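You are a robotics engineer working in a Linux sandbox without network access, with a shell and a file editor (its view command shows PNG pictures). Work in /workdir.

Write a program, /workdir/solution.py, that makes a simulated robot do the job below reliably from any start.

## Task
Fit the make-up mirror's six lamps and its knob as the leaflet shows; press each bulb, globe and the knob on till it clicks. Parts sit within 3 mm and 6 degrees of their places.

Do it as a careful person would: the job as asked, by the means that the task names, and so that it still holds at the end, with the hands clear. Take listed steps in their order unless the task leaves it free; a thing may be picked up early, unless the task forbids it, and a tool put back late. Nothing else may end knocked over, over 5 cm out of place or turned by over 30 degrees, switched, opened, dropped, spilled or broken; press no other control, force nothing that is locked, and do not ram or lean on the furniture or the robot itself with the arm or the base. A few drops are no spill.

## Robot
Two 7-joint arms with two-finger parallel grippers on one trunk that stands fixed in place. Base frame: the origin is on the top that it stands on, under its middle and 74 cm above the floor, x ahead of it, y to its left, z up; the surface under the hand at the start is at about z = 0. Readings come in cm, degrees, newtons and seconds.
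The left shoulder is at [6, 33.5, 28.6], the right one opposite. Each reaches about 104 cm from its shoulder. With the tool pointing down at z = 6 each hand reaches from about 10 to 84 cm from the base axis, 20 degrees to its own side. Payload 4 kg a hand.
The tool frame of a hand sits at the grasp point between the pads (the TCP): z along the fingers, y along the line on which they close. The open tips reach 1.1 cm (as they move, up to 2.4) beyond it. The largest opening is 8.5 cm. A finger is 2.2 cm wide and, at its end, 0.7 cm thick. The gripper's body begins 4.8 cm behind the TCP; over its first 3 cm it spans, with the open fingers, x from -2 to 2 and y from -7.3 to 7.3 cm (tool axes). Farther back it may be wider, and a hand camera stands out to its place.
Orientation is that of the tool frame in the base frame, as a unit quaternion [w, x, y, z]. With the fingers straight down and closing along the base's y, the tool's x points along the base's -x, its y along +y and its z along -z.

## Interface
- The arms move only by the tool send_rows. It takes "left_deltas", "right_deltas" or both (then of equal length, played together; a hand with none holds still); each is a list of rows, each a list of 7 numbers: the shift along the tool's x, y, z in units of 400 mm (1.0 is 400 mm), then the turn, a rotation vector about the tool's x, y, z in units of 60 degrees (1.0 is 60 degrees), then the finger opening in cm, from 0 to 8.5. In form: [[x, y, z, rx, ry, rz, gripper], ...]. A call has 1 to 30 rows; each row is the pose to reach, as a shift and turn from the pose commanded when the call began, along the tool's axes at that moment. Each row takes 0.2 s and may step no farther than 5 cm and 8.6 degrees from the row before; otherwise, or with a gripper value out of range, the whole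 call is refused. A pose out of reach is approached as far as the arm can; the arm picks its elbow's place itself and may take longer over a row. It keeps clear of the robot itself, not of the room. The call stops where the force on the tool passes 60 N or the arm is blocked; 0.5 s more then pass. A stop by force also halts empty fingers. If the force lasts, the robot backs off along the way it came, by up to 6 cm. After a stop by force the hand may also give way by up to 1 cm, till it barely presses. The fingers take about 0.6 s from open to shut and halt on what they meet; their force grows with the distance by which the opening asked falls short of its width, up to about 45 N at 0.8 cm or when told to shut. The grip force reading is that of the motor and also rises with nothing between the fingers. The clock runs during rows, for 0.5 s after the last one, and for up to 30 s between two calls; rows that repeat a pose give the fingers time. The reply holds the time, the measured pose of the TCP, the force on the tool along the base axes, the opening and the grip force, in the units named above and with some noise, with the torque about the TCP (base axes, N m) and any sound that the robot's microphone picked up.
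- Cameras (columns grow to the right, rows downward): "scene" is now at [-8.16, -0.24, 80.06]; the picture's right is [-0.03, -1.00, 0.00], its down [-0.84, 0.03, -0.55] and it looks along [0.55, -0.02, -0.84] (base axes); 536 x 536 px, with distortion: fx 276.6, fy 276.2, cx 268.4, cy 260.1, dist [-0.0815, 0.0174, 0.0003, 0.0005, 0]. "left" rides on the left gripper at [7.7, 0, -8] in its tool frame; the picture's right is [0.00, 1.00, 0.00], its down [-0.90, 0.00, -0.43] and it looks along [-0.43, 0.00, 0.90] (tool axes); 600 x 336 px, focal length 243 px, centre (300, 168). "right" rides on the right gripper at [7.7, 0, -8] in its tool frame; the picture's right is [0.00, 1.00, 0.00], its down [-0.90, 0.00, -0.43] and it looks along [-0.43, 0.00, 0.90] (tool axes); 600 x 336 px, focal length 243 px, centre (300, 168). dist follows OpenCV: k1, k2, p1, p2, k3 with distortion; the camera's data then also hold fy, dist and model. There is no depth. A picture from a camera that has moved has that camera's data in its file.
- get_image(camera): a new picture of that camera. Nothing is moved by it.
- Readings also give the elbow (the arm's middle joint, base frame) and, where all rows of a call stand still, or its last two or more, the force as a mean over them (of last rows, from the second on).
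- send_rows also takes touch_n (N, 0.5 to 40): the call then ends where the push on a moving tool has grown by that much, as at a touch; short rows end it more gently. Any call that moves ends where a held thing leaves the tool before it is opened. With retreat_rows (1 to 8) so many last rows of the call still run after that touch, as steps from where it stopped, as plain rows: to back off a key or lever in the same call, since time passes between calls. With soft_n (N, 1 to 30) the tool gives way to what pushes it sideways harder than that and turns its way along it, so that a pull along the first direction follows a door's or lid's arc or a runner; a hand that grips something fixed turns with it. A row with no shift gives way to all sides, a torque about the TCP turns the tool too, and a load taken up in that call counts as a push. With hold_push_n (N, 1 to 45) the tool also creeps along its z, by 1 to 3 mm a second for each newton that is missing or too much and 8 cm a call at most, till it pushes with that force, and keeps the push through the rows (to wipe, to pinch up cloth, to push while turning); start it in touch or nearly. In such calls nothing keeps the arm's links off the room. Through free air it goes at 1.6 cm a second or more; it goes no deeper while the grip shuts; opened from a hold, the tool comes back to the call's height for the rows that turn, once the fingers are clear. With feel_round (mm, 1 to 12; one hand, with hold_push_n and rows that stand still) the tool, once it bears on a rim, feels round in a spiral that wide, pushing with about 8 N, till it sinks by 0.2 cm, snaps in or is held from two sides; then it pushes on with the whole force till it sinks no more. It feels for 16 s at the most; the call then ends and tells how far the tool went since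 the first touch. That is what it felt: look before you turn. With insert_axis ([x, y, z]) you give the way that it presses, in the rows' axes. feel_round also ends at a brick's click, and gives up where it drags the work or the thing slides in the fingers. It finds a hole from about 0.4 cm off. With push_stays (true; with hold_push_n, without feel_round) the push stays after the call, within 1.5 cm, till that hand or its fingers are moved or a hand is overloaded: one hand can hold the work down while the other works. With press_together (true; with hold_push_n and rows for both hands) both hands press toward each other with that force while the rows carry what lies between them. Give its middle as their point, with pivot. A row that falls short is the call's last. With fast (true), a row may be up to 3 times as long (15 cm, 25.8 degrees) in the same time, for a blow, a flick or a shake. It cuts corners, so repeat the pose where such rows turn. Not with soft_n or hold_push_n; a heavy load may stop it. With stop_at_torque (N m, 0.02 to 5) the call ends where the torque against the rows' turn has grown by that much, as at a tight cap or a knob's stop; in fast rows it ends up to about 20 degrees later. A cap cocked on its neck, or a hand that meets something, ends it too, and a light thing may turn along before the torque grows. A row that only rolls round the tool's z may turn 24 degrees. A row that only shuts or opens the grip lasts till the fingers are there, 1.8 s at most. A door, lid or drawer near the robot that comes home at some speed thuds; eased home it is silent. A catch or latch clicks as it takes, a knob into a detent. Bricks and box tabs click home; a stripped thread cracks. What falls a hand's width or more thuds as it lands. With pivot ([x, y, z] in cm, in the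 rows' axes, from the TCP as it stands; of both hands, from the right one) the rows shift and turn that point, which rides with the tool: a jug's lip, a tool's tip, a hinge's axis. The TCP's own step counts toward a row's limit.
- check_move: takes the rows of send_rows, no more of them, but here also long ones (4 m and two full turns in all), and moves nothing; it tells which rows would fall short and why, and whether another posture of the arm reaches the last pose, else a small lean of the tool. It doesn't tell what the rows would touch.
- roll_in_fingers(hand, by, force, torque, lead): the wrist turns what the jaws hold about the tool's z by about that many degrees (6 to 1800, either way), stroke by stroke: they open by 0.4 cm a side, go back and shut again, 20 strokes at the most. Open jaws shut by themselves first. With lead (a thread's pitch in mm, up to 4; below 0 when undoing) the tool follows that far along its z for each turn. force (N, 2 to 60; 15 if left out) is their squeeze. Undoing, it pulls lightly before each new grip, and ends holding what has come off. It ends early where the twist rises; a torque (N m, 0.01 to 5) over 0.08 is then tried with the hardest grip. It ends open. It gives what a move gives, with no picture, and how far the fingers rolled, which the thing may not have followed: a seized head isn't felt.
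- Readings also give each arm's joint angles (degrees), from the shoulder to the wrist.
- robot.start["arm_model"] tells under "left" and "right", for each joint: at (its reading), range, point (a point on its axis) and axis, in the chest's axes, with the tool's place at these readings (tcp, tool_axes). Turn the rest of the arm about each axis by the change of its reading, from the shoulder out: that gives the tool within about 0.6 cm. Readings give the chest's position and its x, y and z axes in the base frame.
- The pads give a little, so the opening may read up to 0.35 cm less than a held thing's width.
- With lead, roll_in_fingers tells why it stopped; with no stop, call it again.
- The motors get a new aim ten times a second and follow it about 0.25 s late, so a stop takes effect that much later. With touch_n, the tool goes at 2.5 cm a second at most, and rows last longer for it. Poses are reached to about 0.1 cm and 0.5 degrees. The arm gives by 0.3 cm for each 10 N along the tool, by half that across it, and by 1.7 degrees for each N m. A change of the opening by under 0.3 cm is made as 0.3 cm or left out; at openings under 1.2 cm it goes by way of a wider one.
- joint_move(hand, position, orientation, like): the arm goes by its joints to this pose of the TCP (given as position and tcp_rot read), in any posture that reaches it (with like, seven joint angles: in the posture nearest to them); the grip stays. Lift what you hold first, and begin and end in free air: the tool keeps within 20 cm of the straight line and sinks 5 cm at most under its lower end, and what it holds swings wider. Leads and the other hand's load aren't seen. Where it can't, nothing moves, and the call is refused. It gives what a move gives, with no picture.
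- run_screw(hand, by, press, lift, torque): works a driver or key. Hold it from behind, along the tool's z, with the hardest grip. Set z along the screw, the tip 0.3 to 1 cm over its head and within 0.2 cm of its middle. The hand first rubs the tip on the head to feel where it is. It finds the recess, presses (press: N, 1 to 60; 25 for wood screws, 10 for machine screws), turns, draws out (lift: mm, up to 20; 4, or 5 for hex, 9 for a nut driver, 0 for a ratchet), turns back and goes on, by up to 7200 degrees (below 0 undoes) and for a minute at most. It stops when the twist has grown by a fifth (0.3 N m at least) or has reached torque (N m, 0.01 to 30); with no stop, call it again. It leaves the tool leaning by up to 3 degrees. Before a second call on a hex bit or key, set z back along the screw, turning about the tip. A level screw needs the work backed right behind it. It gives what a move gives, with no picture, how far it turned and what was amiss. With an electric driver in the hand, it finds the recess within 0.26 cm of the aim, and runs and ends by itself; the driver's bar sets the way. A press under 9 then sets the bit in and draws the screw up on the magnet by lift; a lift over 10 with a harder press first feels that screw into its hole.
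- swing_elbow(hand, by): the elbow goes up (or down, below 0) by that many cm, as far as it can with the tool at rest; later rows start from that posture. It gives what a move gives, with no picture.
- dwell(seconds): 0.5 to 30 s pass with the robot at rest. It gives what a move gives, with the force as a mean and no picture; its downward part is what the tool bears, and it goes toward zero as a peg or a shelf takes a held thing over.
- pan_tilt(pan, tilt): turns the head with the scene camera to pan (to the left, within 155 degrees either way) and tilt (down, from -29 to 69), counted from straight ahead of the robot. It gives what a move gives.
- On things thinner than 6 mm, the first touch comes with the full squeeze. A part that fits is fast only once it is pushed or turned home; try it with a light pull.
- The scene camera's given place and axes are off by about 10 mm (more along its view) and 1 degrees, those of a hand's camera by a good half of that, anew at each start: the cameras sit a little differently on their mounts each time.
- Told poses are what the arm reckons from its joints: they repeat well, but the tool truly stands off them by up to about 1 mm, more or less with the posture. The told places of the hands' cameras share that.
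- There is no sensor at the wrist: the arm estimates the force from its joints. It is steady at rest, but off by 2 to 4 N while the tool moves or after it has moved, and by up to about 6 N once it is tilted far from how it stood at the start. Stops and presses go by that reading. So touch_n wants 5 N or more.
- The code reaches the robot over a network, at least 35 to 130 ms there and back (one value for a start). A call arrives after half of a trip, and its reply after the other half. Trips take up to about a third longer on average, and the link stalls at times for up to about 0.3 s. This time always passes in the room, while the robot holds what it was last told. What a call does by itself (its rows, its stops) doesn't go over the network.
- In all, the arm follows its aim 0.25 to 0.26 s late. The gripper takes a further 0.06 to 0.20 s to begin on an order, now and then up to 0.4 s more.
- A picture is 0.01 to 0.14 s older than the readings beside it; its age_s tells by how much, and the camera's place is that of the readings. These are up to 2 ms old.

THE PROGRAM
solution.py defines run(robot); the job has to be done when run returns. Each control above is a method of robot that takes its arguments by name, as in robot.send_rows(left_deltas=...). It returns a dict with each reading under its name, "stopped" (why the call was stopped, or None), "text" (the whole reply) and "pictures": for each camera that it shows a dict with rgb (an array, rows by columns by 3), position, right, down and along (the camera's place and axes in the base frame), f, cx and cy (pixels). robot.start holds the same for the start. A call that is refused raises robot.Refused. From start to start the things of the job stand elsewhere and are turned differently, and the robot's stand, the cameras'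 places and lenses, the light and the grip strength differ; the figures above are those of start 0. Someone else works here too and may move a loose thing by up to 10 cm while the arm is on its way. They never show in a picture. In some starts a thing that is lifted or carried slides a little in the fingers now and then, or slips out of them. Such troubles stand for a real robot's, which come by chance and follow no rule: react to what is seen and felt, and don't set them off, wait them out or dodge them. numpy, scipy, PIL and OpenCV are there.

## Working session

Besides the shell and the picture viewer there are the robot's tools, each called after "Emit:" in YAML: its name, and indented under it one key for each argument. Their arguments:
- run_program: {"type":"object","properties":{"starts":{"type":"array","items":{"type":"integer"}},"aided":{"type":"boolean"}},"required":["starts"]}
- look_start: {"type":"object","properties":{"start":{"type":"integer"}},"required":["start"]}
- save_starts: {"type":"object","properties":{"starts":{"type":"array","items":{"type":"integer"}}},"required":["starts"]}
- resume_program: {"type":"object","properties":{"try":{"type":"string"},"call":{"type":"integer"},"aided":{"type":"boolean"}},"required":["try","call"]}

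Start 0 reads:
t: 0.0
left_position: [42.95, 16.46, 35.49]
left_tcp_rot: [0.0, 0.0, 1.0, 0.0]
left_wrist_force: [0.0, 0.0, 0.0]
left_torque: [0.0, 0.0, 0.0]
left_gripper_width: 8.52
left_gripper_force: 0.1
left_joint angles: [3.3, 14.6, -27.5, 82.5, 6.7, 84.6, 149.4]
left_elbow: [16.4, 32.99, 69.4]
right_position: [36.51, -9.08, 33.27]
right_tcp_rot: [0.0, 0.001, 1.0, 0.0]
right_wrist_force: [0.0, 0.0, 0.0]
right_torque: [0.0, 0.0, 0.0]
right_gripper_width: 8.52
right_gripper_force: 0.2
right_joint angles: [21.9, 11.9, -20.0, 89.1, 4.1, 79.7, 137.7]
right_elbow: [14.1, -30.41, 69.8]
chest position: [-0.0, 0.02, 28.57]
chest axes: [[1.0, -0.0002, 0.0], [0.0002, 1.0, 0.0], [0.0, 0.0, 1.0]]
head pan, tilt: [-1.7, 56.8]
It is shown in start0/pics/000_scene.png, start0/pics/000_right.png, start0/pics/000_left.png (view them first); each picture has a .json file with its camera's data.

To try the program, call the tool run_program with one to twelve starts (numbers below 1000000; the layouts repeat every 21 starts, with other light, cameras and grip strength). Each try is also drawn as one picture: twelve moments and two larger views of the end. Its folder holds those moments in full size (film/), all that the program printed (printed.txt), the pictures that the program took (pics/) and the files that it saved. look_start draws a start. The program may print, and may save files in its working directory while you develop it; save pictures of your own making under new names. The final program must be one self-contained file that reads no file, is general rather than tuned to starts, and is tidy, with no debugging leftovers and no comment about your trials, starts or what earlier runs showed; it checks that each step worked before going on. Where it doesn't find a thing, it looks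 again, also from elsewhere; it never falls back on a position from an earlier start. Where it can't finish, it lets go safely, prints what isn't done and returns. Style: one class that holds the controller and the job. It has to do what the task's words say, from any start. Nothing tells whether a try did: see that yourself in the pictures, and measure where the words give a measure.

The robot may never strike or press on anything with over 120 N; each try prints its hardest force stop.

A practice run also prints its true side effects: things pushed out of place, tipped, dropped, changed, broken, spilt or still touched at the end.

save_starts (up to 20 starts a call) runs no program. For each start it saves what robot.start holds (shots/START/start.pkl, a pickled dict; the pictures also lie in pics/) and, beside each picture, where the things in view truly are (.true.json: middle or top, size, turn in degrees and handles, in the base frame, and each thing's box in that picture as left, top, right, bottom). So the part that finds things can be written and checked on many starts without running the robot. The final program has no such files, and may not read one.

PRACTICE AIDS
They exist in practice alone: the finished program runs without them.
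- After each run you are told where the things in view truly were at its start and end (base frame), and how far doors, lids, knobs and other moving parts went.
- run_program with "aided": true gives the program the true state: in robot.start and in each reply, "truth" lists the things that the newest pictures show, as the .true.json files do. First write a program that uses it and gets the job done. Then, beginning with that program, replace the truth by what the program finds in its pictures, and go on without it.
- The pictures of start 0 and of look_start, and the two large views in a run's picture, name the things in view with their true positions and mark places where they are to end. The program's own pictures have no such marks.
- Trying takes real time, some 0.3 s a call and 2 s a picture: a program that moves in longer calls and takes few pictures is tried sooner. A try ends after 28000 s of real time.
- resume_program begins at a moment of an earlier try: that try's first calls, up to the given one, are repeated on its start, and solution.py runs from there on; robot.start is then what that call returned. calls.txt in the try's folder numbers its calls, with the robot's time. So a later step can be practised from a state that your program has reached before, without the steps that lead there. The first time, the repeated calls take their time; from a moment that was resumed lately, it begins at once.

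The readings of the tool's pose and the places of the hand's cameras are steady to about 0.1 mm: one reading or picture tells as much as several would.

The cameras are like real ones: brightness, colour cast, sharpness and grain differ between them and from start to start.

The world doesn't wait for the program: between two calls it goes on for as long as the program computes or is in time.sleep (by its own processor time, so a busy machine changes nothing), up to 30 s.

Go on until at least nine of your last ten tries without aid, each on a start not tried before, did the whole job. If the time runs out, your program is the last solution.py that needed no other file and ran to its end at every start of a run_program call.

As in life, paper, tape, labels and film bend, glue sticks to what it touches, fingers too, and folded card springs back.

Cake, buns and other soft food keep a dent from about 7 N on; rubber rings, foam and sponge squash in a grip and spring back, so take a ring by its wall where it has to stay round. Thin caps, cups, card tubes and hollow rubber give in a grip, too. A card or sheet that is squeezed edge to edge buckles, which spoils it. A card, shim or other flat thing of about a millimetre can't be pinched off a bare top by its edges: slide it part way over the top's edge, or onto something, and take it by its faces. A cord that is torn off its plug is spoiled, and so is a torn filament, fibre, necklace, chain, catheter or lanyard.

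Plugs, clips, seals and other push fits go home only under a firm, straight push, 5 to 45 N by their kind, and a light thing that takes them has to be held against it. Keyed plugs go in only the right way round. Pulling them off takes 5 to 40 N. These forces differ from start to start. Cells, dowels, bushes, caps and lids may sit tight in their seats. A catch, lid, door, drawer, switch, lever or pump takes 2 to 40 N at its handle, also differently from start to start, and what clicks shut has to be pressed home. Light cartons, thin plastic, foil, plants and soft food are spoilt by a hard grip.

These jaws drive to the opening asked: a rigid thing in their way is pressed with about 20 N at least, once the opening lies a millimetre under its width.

```bash
cd /workdir; ls -laR . | head -50; cat start0/pics/*.json; nproc; free -g; python3 -c "import cv2, scipy, numpy; print(cv2.__version__, scipy.__version__, numpy.__version__)"; pip list 2>/dev/null
```

```text
.:
total 16
drwxr-xr-x  4 agent agent 4096 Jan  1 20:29 .
drwxr-xr-x 22 root  root  4096 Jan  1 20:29 ..
drwxr-xr-x  2 agent agent 4096 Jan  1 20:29 pics
drwxr-xr-x  3 agent agent 4096 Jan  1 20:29 start0

./pics:
total 8
drwxr-xr-x 2 agent agent 4096 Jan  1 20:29 .
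drwxr-xr-x 4 agent agent 4096 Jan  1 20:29 ..

./start0:
total 12
drwxr-xr-x 3 agent agent 4096 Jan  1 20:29 .
drwxr-xr-x 4 agent agent 4096 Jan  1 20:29 ..
drwxr-xr-x 2 agent agent 4096 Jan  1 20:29 pics

./start0/pics:
total 1036
drwxr-xr-x 2 agent agent   4096 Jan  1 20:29 .
drwxr-xr-x 3 agent agent   4096 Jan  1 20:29 ..
-rw-r--r-- 1 agent agent    193 Jan  1  1970 000_left.json
-rw-r--r-- 1 agent agent 320912 Jan  1  1970 000_left.png
-rw-r--r-- 1 agent agent    189 Jan  1  1970 000_right.json
-rw-r--r-- 1 agent agent 305731 Jan  1  1970 000_right.png
-rw-r--r-- 1 agent agent    273 Jan  1  1970 000_scene.json
-rw-r--r-- 1 agent agent 407218 Jan  1  1970 000_scene.png
{"position": [35.34, 16.55, 43.38], "right": [0.0017, 1.0, 0.0007], "down": [0.9031, -0.0018, 0.4293], "along": [0.4293, -0.0001, -0.9031], "f": 242.8, "cx": 300.0, "cy": 168.0, "age_s": 0.048}{"position": [28.97, -9.03, 41.13], "right": [0.0021, 1.0, 0.0007], "down": [0.9028, -0.0022, 0.43], "along": [0.43, -0.0002, -0.9028], "f": 242.8, "cx": 300.0, "cy": 168.0, "age_s": 0.038}{"position": [-8.16, -0.24, 80.06], "right": [-0.0306, -0.9995, 0.0], "down": [-0.836, 0.0256, -0.5481], "along": [0.5478, -0.0168, -0.8364], "f": 276.6, "cx": 268.4, "cy": 260.1, "fy": 276.2, "dist": [-0.0815, 0.0174, 0.0003, 0.0005, 0], "model": "radial", "age_s": 0.033}2
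               total        used        free      shared  buff/cache   available
Mem:               3           0           3           0           0           3
Swap:              0           0           0
4.12.0 1.16.1 2.3.5
```

View /workdir/start0/pics/000_scene.png

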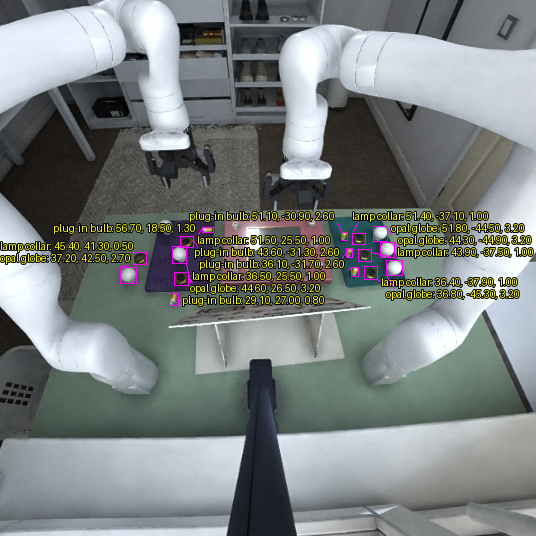

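View /workdir/start0/pics/000_right.png

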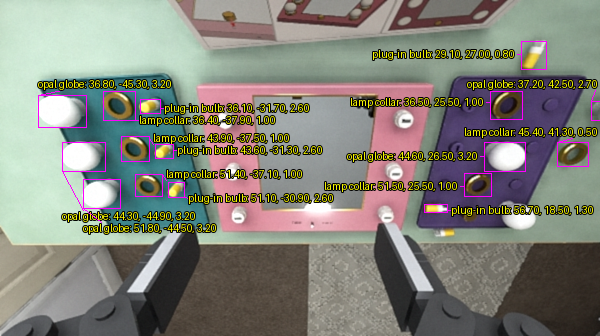

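View /workdir/start0/pics/000_left.png

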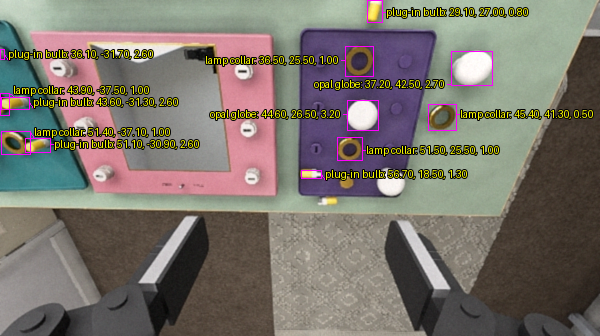

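Emit:
save_starts:
  starts: [0,1,2,3,4,5,6,7,8,9]

```text
shots/0: start.pkl, pics/000_scene.true.json, pics/000_right.true.json, pics/000_left.true.json
shots/1: start.pkl, pics/000_scene.true.json, pics/000_right.true.json, pics/000_left.true.json
shots/2: start.pkl, pics/000_scene.true.json, pics/000_right.true.json, pics/000_left.true.json
shots/3: start.pkl, pics/000_scene.true.json, pics/000_right.true.json, pics/000_left.true.json
shots/4: start.pkl, pics/000_scene.true.json, pics/000_right.true.json, pics/000_left.true.json
shots/5: start.pkl, pics/000_scene.true.json, pics/000_right.true.json, pics/000_left.true.json
shots/6: start.pkl, pics/000_scene.true.json, pics/000_right.true.json, pics/000_left.true.json
shots/7: start.pkl, pics/000_scene.true.json, pics/000_right.true.json, pics/000_left.true.json
shots/8: start.pkl, pics/000_scene.true.json, pics/000_right.true.json, pics/000_left.true.json
shots/9: start.pkl, pics/000_scene.true.json, pics/000_right.true.json, pics/000_left.true.json
```

Emit:
look_start:
  start: 1

```text
t: 0.0
left_position: [47.96, 25.49, 30.16]
left_tcp_rot: [0.0, 0.001, 1.0, 0.0]
left_wrist_force: [0.0, 0.0, 0.0]
left_torque: [0.0, 0.0, 0.0]
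left_gripper_width: 8.53
left_gripper_force: 0.1
left_joint angles: [-33.4, 34.3, -74.4, 85.9, 33.1, 84.7, 138.7]
left_elbow: [24.81, 46.6, 63.71]
right_position: [43.13, -15.9, 27.53]
right_tcp_rot: [0.0, 0.0, 1.0, 0.0]
right_wrist_force: [0.0, 0.0, 0.0]
right_torque: [0.0, 0.0, 0.0]
right_gripper_width: 8.53
right_gripper_force: 0.0
right_joint angles: [-6.9, 20.9, -43.7, 93.1, 15.1, 71.9, 140.5]
right_elbow: [20.39, -35.5, 68.03]
chest position: [-0.02, 0.0, 28.57]
chest axes: [[1.0, -0.0002, 0.0], [0.0002, 1.0, 0.0], [0.0, 0.0, 1.0]]
head pan, tilt: [-2.8, 56.7]
pictures: runs/002_start1/pics/000_scene.png, runs/002_start1/pics/000_right.png, runs/002_start1/pics/000_left.png
```

```bash
cd /workdir; ls -R shots/0 runs; for f in shots/0/pics/*.true.json; do echo $f; cat $f; echo; done; python3 -c "
import pickle
d=pickle.load(open('shots/0/start.pkl','rb'))
for k,v in d.items():
    if k=='pictures':
        for c,p in v.items(): print(c,{a:(b if a!='rgb' else b.shape) for a,b in p.items()})
    else: print(k,':',v)
"
```

```text
runs:
002_start1

runs/002_start1:
pics

runs/002_start1/pics:
000_left.json
000_left.png
000_right.json
000_right.png
000_scene.json
000_scene.png

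shots/0:
pics
start.pkl

shots/0/pics:
000_left.json
000_left.png
000_left.true.json
000_right.json
000_right.png
000_right.true.json
000_scene.json
000_scene.png
000_scene.true.json
shots/0/pics/000_left.true.json
{"time_s": 0.0, "things": [{"name": "lamp collar", "centre": [36.4, -37.9, 1.0], "size": [4.4, 4.4, 1.0], "yaw": 93.0, "tilt": 0, "foot_top_z": [0.5, 1.5]}, {"name": "lamp collar", "centre": [43.9, -37.5, 1.0], "size": [4.4, 4.4, 1.0], "yaw": 93.0, "tilt": 0, "foot_top_z": [0.5, 1.5], "box": [0, 93, 9, 115]}, {"name": "lamp collar", "centre": [51.4, -37.1, 1.0], "size": [4.4, 4.4, 1.0], "yaw": 93.0, "tilt": 0, "foot_top_z": [0.5, 1.5], "box": [1, 131, 30, 154]}, {"name": "lamp collar", "centre": [36.5, 25.5, 1.0], "size": [4.4, 4.4, 1.0], "yaw": 90.0, "tilt": 0, "foot_top_z": [0.5, 1.5], "box": [345, 46, 373, 76]}, {"name": "lamp collar", "centre": [45.4, 41.3, 0.5], "size": [4.4, 4.4, 1.0], "yaw": -136.0, "tilt": 0, "foot_top_z": [0.0, 1.0], "box": [428, 104, 456, 130]}, {"name": "lamp collar", "centre": [51.5, 25.5, 1.0], "size": [4.4, 4.4, 1.0], "yaw": 90.0, "tilt": 0, "foot_top_z": [0.5, 1.5], "box": [337, 137, 362, 160]}, {"name": "plug-in bulb", "centre": [36.1, -31.7, 2.6], "size": [1.6, 1.6, 3.9], "yaw": -177.0, "tilt": 0, "foot_top_z": [0.6, 4.5], "box": [0, 49, 4, 59]}, {"name": "opal globe", "centre": [36.8, -45.3, 3.2], "size": [4.9, 4.9, 5.4], "yaw": 93.0, "tilt": 0, "foot_top_z": [0.5, 5.9]}, {"name": "plug-in bulb", "centre": [43.6, -31.3, 2.6], "size": [1.6, 1.6, 3.9], "yaw": -177.0, "tilt": 0, "foot_top_z": [0.6, 4.5], "box": [1, 97, 29, 109]}, {"name": "opal globe", "centre": [44.3, -44.9, 3.2], "size": [4.9, 4.9, 5.4], "yaw": 93.0, "tilt": 0, "foot_top_z": [0.5, 5.9]}, {"name": "plug-in bulb", "centre": [51.1, -30.9, 2.6], "size": [1.6, 1.6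, 3.9], "yaw": -177.0, "tilt": 0, "foot_top_z": [0.6, 4.5], "box": [25, 138, 50, 152]}, {"name": "opal globe", "centre": [51.8, -44.5, 3.2], "size": [4.9, 4.9, 5.4], "yaw": 93.0, "tilt": 0, "foot_top_z": [0.5, 5.9]}, {"name": "plug-in bulb", "centre": [29.1, 27.0, 0.8], "size": [1.6, 1.6, 3.9], "yaw": 75.0, "tilt": 91, "foot_top_z": [-0.2, 1.8], "box": [367, 0, 382, 22]}, {"name": "opal globe", "centre": [37.2, 42.5, 2.7], "size": [4.9, 4.9, 5.4], "yaw": -60.0, "tilt": 0, "foot_top_z": [0.0, 5.4], "box": [451, 51, 492, 85]}, {"name": "plug-in bulb", "centre": [56.7, 18.5, 1.3], "size": [1.6, 1.6, 3.9], "yaw": -172.0, "tilt": 91, "foot_top_z": [0.3, 2.3], "box": [301, 170, 321, 178]}, {"name": "opal globe", "centre": [44.6, 26.5, 3.2], "size": [4.9, 4.9, 5.4], "yaw": -81.0, "tilt": 0, "foot_top_z": [0.5, 5.9], "box": [347, 100, 378, 130]}]}
shots/0/pics/000_right.true.json
{"time_s": 0.0, "things": [{"name": "lamp collar", "centre": [36.4, -37.9, 1.0], "size": [4.4, 4.4, 1.0], "yaw": 93.0, "tilt": 0, "foot_top_z": [0.5, 1.5], "box": [103, 91, 135, 120]}, {"name": "lamp collar", "centre": [43.9, -37.5, 1.0], "size": [4.4, 4.4, 1.0], "yaw": 93.0, "tilt": 0, "foot_top_z": [0.5, 1.5], "box": [121, 136, 149, 161]}, {"name": "lamp collar", "centre": [51.4, -37.1, 1.0], "size": [4.4, 4.4, 1.0], "yaw": 93.0, "tilt": 0, "foot_top_z": [0.5, 1.5], "box": [135, 174, 162, 196]}, {"name": "lamp collar", "centre": [36.5, 25.5, 1.0], "size": [4.4, 4.4, 1.0], "yaw": 90.0, "tilt": 0, "foot_top_z": [0.5, 1.5], "box": [490, 91, 522, 119]}, {"name": "lamp collar", "centre": [45.4, 41.3, 0.5], "size": [4.4, 4.4, 1.0], "yaw": -136.0, "tilt": 0, "foot_top_z": [0.0, 1.0], "box": [557, 142, 588, 166]}, {"name": "lamp collar", "centre": [51.5, 25.5, 1.0], "size": [4.4, 4.4, 1.0], "yaw": 90.0, "tilt":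 0, "foot_top_z": [0.5, 1.5], "box": [464, 173, 491, 196]}, {"name": "plug-in bulb", "centre": [36.1, -31.7, 2.6], "size": [1.6, 1.6, 3.9], "yaw": -177.0, "tilt": 0, "foot_top_z": [0.6, 4.5], "box": [140, 99, 160, 113]}, {"name": "opal globe", "centre": [36.8, -45.3, 3.2], "size": [4.9, 4.9, 5.4], "yaw": 93.0, "tilt": 0, "foot_top_z": [0.5, 5.9], "box": [38, 95, 86, 127]}, {"name": "plug-in bulb", "centre": [43.6, -31.3, 2.6], "size": [1.6, 1.6, 3.9], "yaw": -177.0, "tilt": 0, "foot_top_z": [0.6, 4.5], "box": [155, 144, 173, 158]}, {"name": "opal globe", "centre": [44.3, -44.9, 3.2], "size": [4.9, 4.9, 5.4], "yaw": 93.0, "tilt": 0, "foot_top_z": [0.5, 5.9], "box": [62, 142, 105, 171]}, {"name": "plug-in bulb", "centre": [51.1, -30.9, 2.6], "size": [1.6, 1.6, 3.9], "yaw": -177.0, "tilt": 0, "foot_top_z": [0.6, 4.5], "box": [168, 182, 184, 197]}, {"name": "opal globe", "centre": [51.8, -44.5, 3.2], "size": [4.9, 4.9, 5.4], "yaw": 93.0, "tilt": 0, "foot_top_z": [0.5, 5.9], "box": [83, 179, 120, 208]}, {"name": "plug-in bulb", "centre": [29.1, 27.0, 0.8], "size": [1.6, 1.6, 3.9], "yaw": 75.0, "tilt": 91, "foot_top_z": [-0.2, 1.8], "box": [521, 41, 546, 69]}, {"name": "opal globe", "centre": [37.2, 42.5, 2.7], "size": [4.9, 4.9, 5.4], "yaw": -60.0, "tilt": 0, "foot_top_z": [0.0, 5.4], "box": [591, 101, 600, 120]}, {"name": "plug-in bulb", "centre": [56.7, 18.5, 1.3], "size": [1.6, 1.6, 3.9], "yaw": -172.0, "tilt": 91, "foot_top_z": [0.3, 2.3], "box": [424, 204, 447, 212]}, {"name": "opal globe", "centre": [44.6, 26.5, 3.2], "size": [4.9, 4.9, 5.4], "yaw": -81.0, "tilt": 0, "foot_top_z": [0.5, 5.9], "box": [484, 142, 525, 171]}]}
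shots/0/pics/000_scene.true.json
{"time_s": 0.0, "things": [{"name": "lamp collar", "centre": [36.4, -37.9, 1.0], "size": [4.4, 4.4, 1.0], "yaw": 93.0, "tilt": 0, "foot_top_z": [0.5, 1.5], "box": [364, 266, 377, 279]}, {"name": "lamp collar", "centre": [43.9, -37.5, 1.0], "size": [4.4, 4.4, 1.0], "yaw": 93.0, "tilt": 0, "foot_top_z": [0.5, 1.5], "box": [358, 249, 371, 261]}, {"name": "lamp collar", "centre": [51.4, -37.1, 1.0], "size": [4.4, 4.4, 1.0], "yaw": 93.0, "tilt": 0, "foot_top_z": [0.5, 1.5], "box": [352, 233, 365, 244]}, {"name": "lamp collar", "centre": [36.5, 25.5, 1.0], "size": [4.4, 4.4, 1.0], "yaw": 90.0, "tilt": 0, "foot_top_z": [0.5, 1.5], "box": [174, 272, 188, 285]}, {"name": "lamp collar", "centre": [45.4, 41.3, 0.5], "size": [4.4, 4.4, 1.0], "yaw": -136.0, "tilt": 0, "foot_top_z": [0.0, 1.0], "box": [133, 252, 146, 264]}, {"name": "lamp collar", "centre": [51.5, 25.5, 1.0], "size": [4.4, 4.4, 1.0], "yaw": 90.0, "tilt": 0, "foot_top_z": [0.5, 1.5], "box": [180, 236, 193, 247]}, {"name": "plug-in bulb", "centre": [36.1, -31.7, 2.6], "size": [1.6, 1.6, 3.9], "yaw": -177.0, "tilt": 0, "foot_top_z": [0.6, 4.5], "box": [351, 267, 358, 276]}, {"name": "opal globe", "centre": [36.8, -45.3, 3.2], "size": [4.9, 4.9, 5.4], "yaw": 93.0, "tilt": 0, "foot_top_z": [0.5, 5.9], "box": [386, 260, 402, 275]}, {"name": "plug-in bulb", "centre": [43.6, -31.3, 2.6], "size": [1.6, 1.6, 3.9], "yaw": -177.0, "tilt": 0, "foot_top_z": [0.6, 4.5], "box": [346, 248, 352, 257]}, {"name": "opal globe", "centre": [44.3, -44.9, 3.2], "size": [4.9, 4.9, 5.4], "yaw": 93.0, "tilt": 0, "foot_top_z": [0.5, 5.9], "box": [380, 242, 394, 257]}, {"name": "plug-in bulb", "centre": [51.1, -30.9, 2.6], "size": [1.6, 1.6, 3.9], "yaw": -177.0, "tilt": 0, "foot_top_z": [0.6, 4.5], "box": [341, 232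, 347, 240]}, {"name": "opal globe", "centre": [51.8, -44.5, 3.2], "size": [4.9, 4.9, 5.4], "yaw": 93.0, "tilt": 0, "foot_top_z": [0.5, 5.9], "box": [373, 226, 387, 241]}, {"name": "plug-in bulb", "centre": [29.1, 27.0, 0.8], "size": [1.6, 1.6, 3.9], "yaw": 75.0, "tilt": 91, "foot_top_z": [-0.2, 1.8], "box": [169, 293, 178, 305]}, {"name": "opal globe", "centre": [37.2, 42.5, 2.7], "size": [4.9, 4.9, 5.4], "yaw": -60.0, "tilt": 0, "foot_top_z": [0.0, 5.4], "box": [120, 267, 136, 283]}, {"name": "plug-in bulb", "centre": [56.7, 18.5, 1.3], "size": [1.6, 1.6, 3.9], "yaw": -172.0, "tilt": 91, "foot_top_z": [0.3, 2.3], "box": [202, 227, 213, 232]}, {"name": "opal globe", "centre": [44.6, 26.5, 3.2], "size": [4.9, 4.9, 5.4], "yaw": -81.0, "tilt": 0, "foot_top_z": [0.5, 5.9], "box": [172, 246, 186, 263]}]}
stopped : None
text : t: 0.0
left_position: [42.95, 16.46, 35.49]
left_tcp_rot: [0.0, 0.0, 1.0, 0.0]
left_wrist_force: [0.0, 0.0, 0.0]
left_torque: [0.0, 0.0, 0.0]
left_gripper_width: 8.52
left_gripper_force: 0.1
left_joint angles: [3.3, 14.6, -27.5, 82.5, 6.7, 84.6, 149.4]
left_elbow: [16.4, 32.99, 69.4]
right_position: [36.51, -9.08, 33.27]
right_tcp_rot: [0.0, 0.001, 1.0, 0.0]
right_wrist_force: [0.0, 0.0, 0.0]
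right_torque: [0.0, 0.0, 0.0]
right_gripper_width: 8.52
right_gripper_force: 0.2
right_joint angles: [21.9, 11.9, -20.0, 89.1, 4.1, 79.7, 137.7]
right_elbow: [14.1, -30.41, 69.8]
chest position: [-0.0, 0.02, 28.57]
chest axes: [[1.0, -0.0002, 0.0], [0.0002, 1.0, 0.0], [0.0, 0.0, 1.0]]
head pan, tilt: [-1.7, 56.8]
t : 0.0
left_position : [42.95, 16.46, 35.49]
left_tcp_rot : [0.0, 0.0, 1.0, 0.0]
left_wrist_force : [0.0, 0.0, 0.0]
left_torque : [0.0, 0.0, 0.0]
left_gripper_width : 8.52
left_gripper_force : 0.1
left_joint angles : [3.3, 14.6, -27.5, 82.5, 6.7, 84.6, 149.4]
left_elbow : [16.4, 32.99, 69.4]
right_position : [36.51, -9.08, 33.27]
right_tcp_rot : [0.0, 0.001, 1.0, 0.0]
right_wrist_force : [0.0, 0.0, 0.0]
right_torque : [0.0, 0.0, 0.0]
right_gripper_width : 8.52
right_gripper_force : 0.2
right_joint angles : [21.9, 11.9, -20.0, 89.1, 4.1, 79.7, 137.7]
right_elbow : [14.1, -30.41, 69.8]
chest position : [-0.0, 0.02, 28.57]
chest axes : [[1.0, -0.0002, 0.0], [0.0002, 1.0, 0.0], [0.0, 0.0, 1.0]]
head pan, tilt : [-1.7, 56.8]
scene {'position': array([-8.16, -0.24, 80.06]), 'right': array([-0.0306, -0.9995,  0.    ]), 'down': array([-0.836 ,  0.0256, -0.5481]), 'along': array([ 0.5478, -0.0168, -0.8364]), 'f': 276.6, 'cx': 268.4, 'cy': 260.1, 'fy': 276.2, 'dist': array([-0.0815,  0.0174,  0.0003,  0.0005,  0.    ]), 'model': 'radial', 'age_s': 0.033, 'rgb': (536, 536, 3)}
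right {'position': array([28.97, -9.03, 41.13]), 'right': array([2.1e-03, 1.0e+00, 7.0e-04]), 'down': array([ 0.9028, -0.0022,  0.43  ]), 'along': array([ 4.300e-01, -2.000e-04, -9.028e-01]), 'f': 242.8, 'cx': 300.0, 'cy': 168.0, 'age_s': 0.038, 'rgb': (336, 600, 3)}
left {'position': array([35.34, 16.55, 43.38]), 'right': array([1.7e-03, 1.0e+00, 7.0e-04]), 'down': array([ 0.9031, -0.0018,  0.4293]), 'along': array([ 4.293e-01, -1.000e-04, -9.031e-01]), 'f': 242.8, 'cx': 300.0, 'cy': 168.0, 'age_s': 0.048, 'rgb': (336, 600, 3)}
arm_model : {'left': {'at': [3.29, 14.61, -27.49, 82.46, 6.69, 84.56, 149.39], 'range': [[-175.0, 175.0], [-126.0, 126.0], [-175.0, 175.0], [2.0, 145.0], [-175.0, 175.0], [-117.0, 117.0], [-175.0, 175.0]], 'point': [[6.0, 33.0, -12.83], [6.03, 33.54, 0.0], [11.37, 33.87, 20.36], [16.35, 33.02, 40.79], [33.88, 21.89, 38.89], [42.94, 16.5, 37.88], [42.93, 16.48, 21.14]], 'axis': [[0.0, 0.0, -1.0], [0.0573, 0.9984, 0.0], [0.2518, -0.0145, 0.9677], [0.4968, 0.86, -0.1164], [0.8564, -0.5075, -0.0949], [0.5098, 0.8603, -0.0004], [-0.0003, -0.0003, -1.0]], 'slides': [False, False, False, False, False, False, False], 'tcp': [42.92, 16.47, 6.93], 'tool_axes': [[-1.0, 0.0006, 0.0003], [0.0006, 1.0, -0.0003], [-0.0003, -0.0003, -1.0]]}, 'right': {'at': [21.88, 11.88, -20.03, 89.11, 4.11, 79.72, 137.71], 'range': [[-175.0, 175.0], [-126.0, 126.0], [-175.0, 175.0], [2.0, 145.0], [-175.0, 175.0], [-117.0, 117.0], [-175.0, 175.0]], 'point': [[6.0, -33.0, -12.83], [6.2, -33.5, 0.0], [10.46, -32.48, 20.59], [14.06, -30.39, 41.22], [28.82, -16.12, 37.55], [36.52, -9.1, 35.67], [36.52, -9.09, 18.92]], 'axis': [[0.0, 0.0, 1.0], [-0.3726, 0.928, 0.0], [-0.1911, -0.0767, -0.9786], [-0.6611, 0.747, 0.0705], [-0.7285, -0.6615, 0.1782], [-0.6723, 0.7403, 0.0], [-0.0002,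 -0.0001, 1.0]], 'slides': [False, False, False, False, False, False, False], 'tcp': [36.52, -9.08, 4.72], 'tool_axes': [[-1.0, 0.0009, -0.0002], [0.0009, 1.0, 0.0001], [0.0002, 0.0001, -1.0]]}}
```

```bash
cd /workdir; mkdir -p v; cat > mont.py <<'E'
import sys,cv2,numpy as np
def mont(files,out,cols=2,scale=1.0):
    ims=[cv2.imread(f) if isinstance(f,str) else f for f in files]
    ims=[cv2.resize(i,None,fx=scale,fy=scale,interpolation=cv2.INTER_CUBIC) if scale!=1 else i for i in ims]
    h=max(i.shape[0] for i in ims);w=max(i.shape[1] for i in ims)
    rows=(len(ims)+cols-1)//cols
    M=np.zeros((rows*h,cols*w,3),np.uint8)
    for k,i in enumerate(ims):
        r,c=divmod(k,cols);M[r*h:r*h+i.shape[0],c*w:c*w+i.shape[1]]=i
    cv2.imwrite(out,M)
if __name__=='__main__':
    mont(sys.argv[4:],sys.argv[1],int(sys.argv[2]),float(sys.argv[3]))
E
python3 mont.py v/a.png 3 1 $(for i in 0 1 2 3 4 5 6 7 8; do echo shots/$i/pics/000_scene.png; done)
python3 mont.py v/b.png 3 1 $(for i in 0 1 2 3 4 5 6 7 8; do echo shots/$i/pics/000_right.png; done)
python3 mont.py v/c.png 3 1 $(for i in 0 1 2 3 4 5 6 7 8; do echo shots/$i/pics/000_left.png; done)
```

```text
(no output)
```

View /workdir/v/a.png

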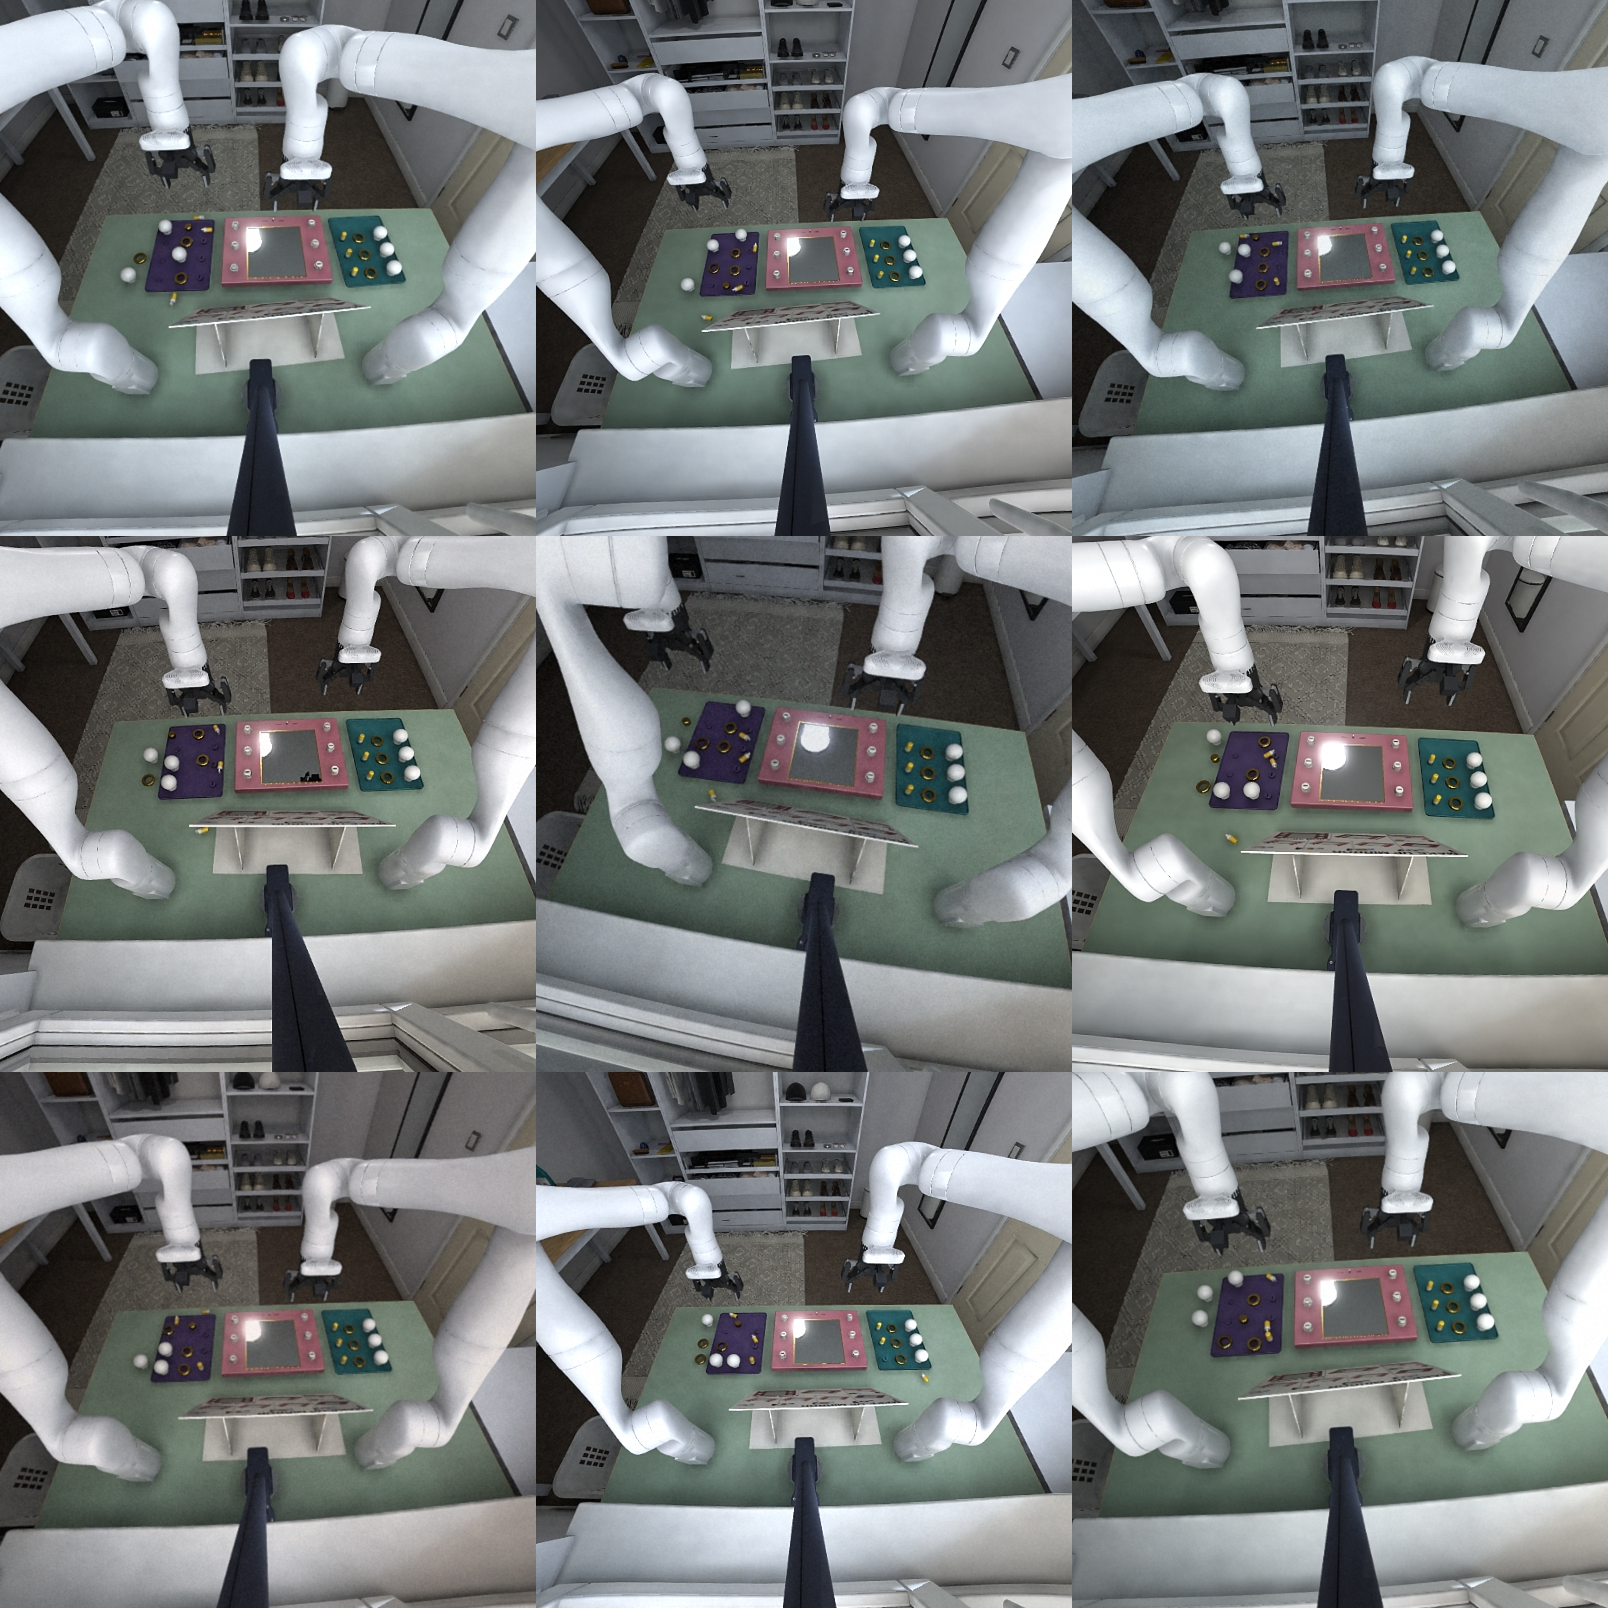

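View /workdir/v/b.png

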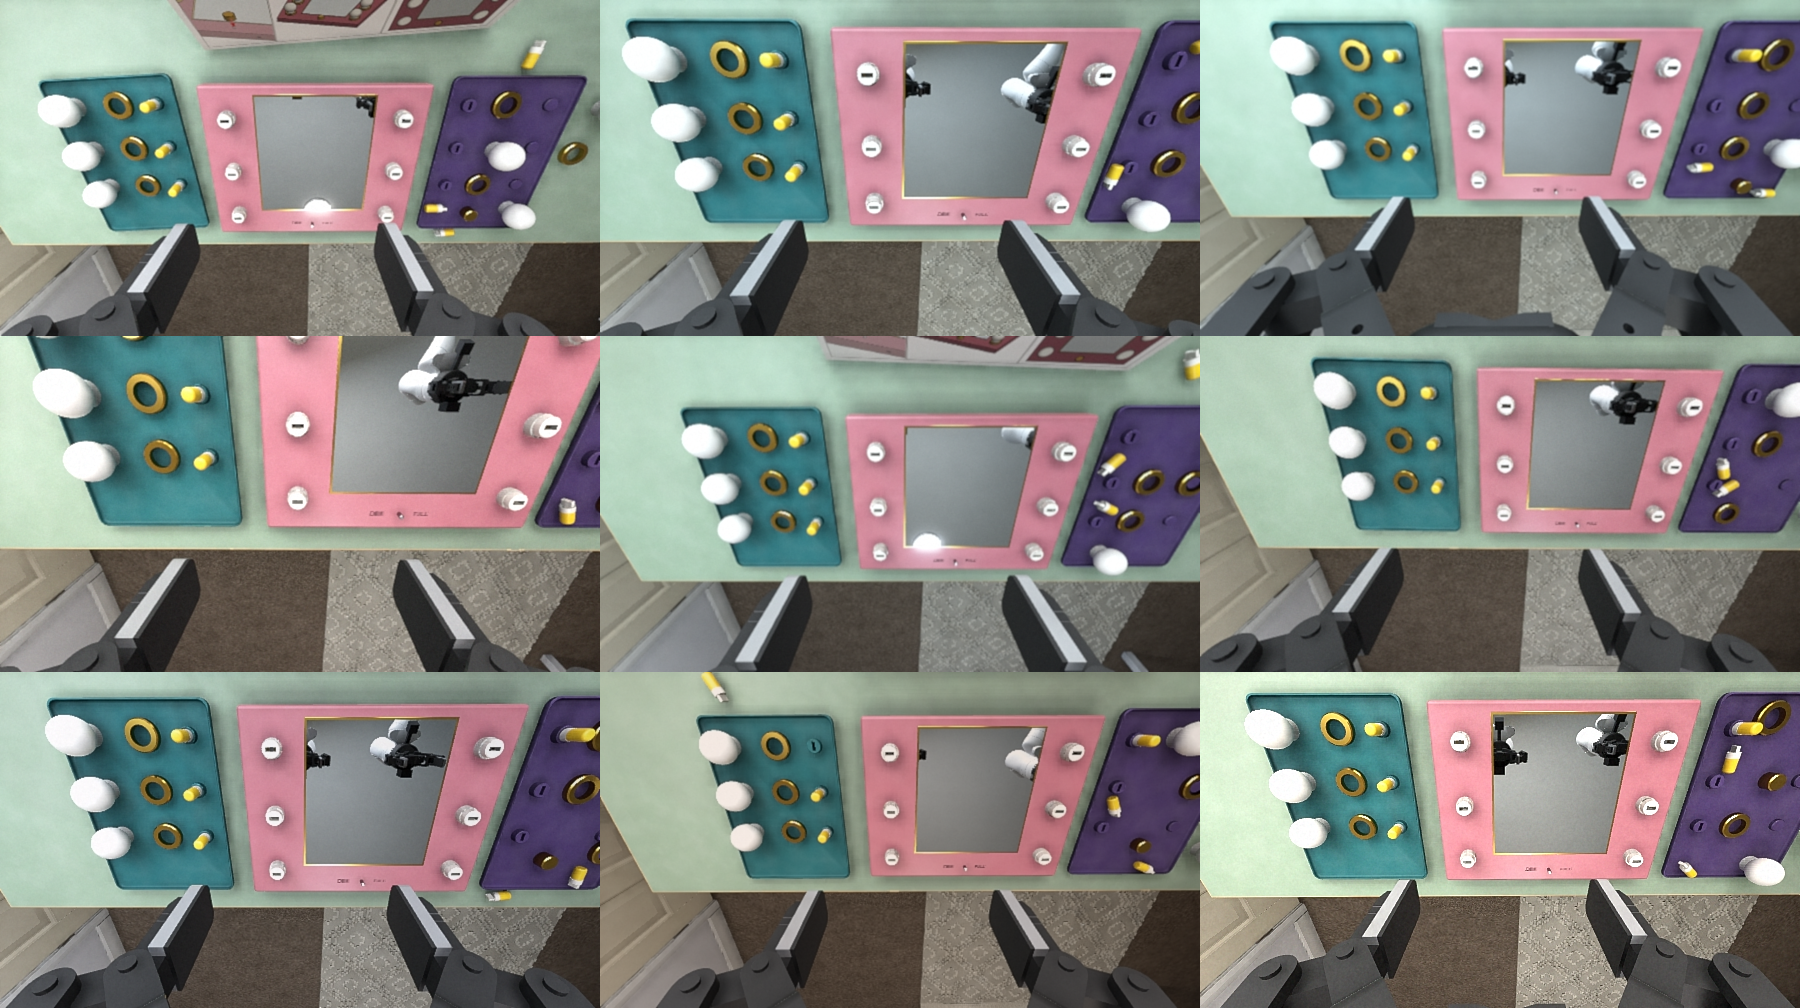

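View /workdir/v/c.png

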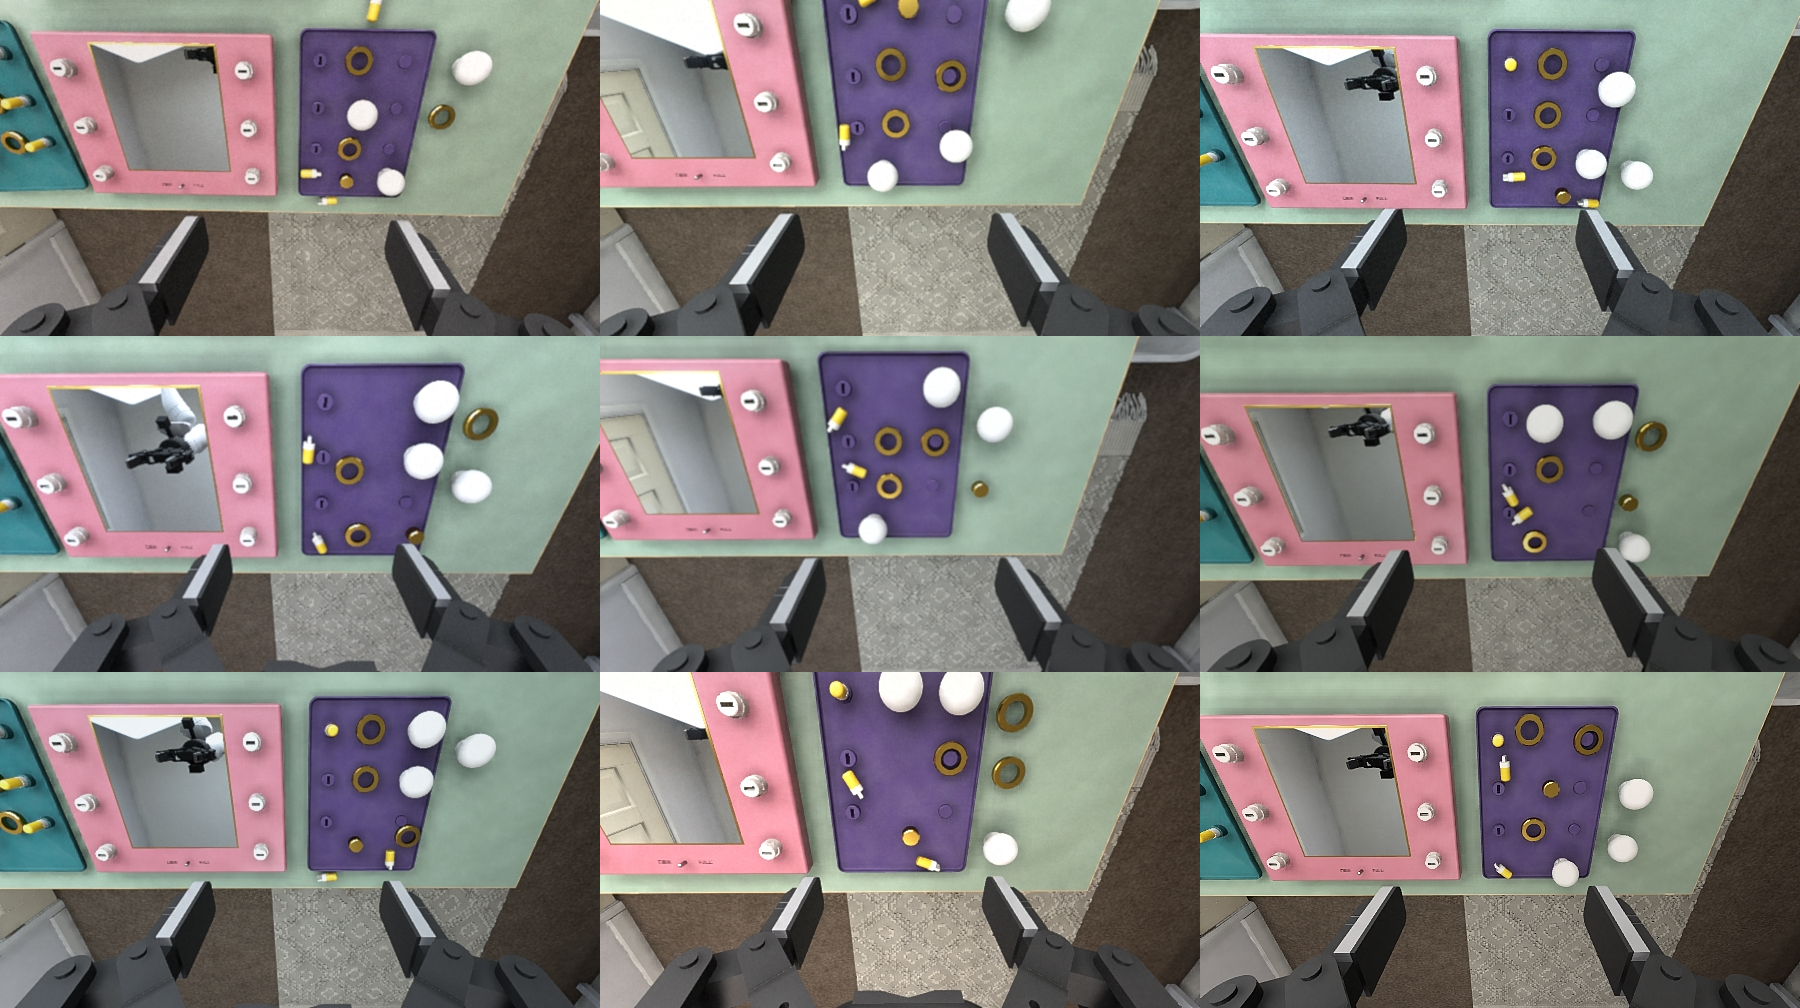

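Emit:
save_starts:
  starts: [10,11,12,13,14,15,16,17,18,19,20]

```text
shots/10: start.pkl, pics/000_scene.true.json, pics/000_right.true.json, pics/000_left.true.json
shots/11: start.pkl, pics/000_scene.true.json, pics/000_right.true.json, pics/000_left.true.json
shots/12: start.pkl, pics/000_scene.true.json, pics/000_right.true.json, pics/000_left.true.json
shots/13: start.pkl, pics/000_scene.true.json, pics/000_right.true.json, pics/000_left.true.json
shots/14: start.pkl, pics/000_scene.true.json, pics/000_right.true.json, pics/000_left.true.json
shots/15: start.pkl, pics/000_scene.true.json, pics/000_right.true.json, pics/000_left.true.json
shots/16: start.pkl, pics/000_scene.true.json, pics/000_right.true.json, pics/000_left.true.json
shots/17: start.pkl, pics/000_scene.true.json, pics/000_right.true.json, pics/000_left.true.json
shots/18: start.pkl, pics/000_scene.true.json, pics/000_right.true.json, pics/000_left.true.json
shots/19: start.pkl, pics/000_scene.true.json, pics/000_right.true.json, pics/000_left.true.json
shots/20: start.pkl, pics/000_scene.true.json, pics/000_right.true.json, pics/000_left.true.json
```

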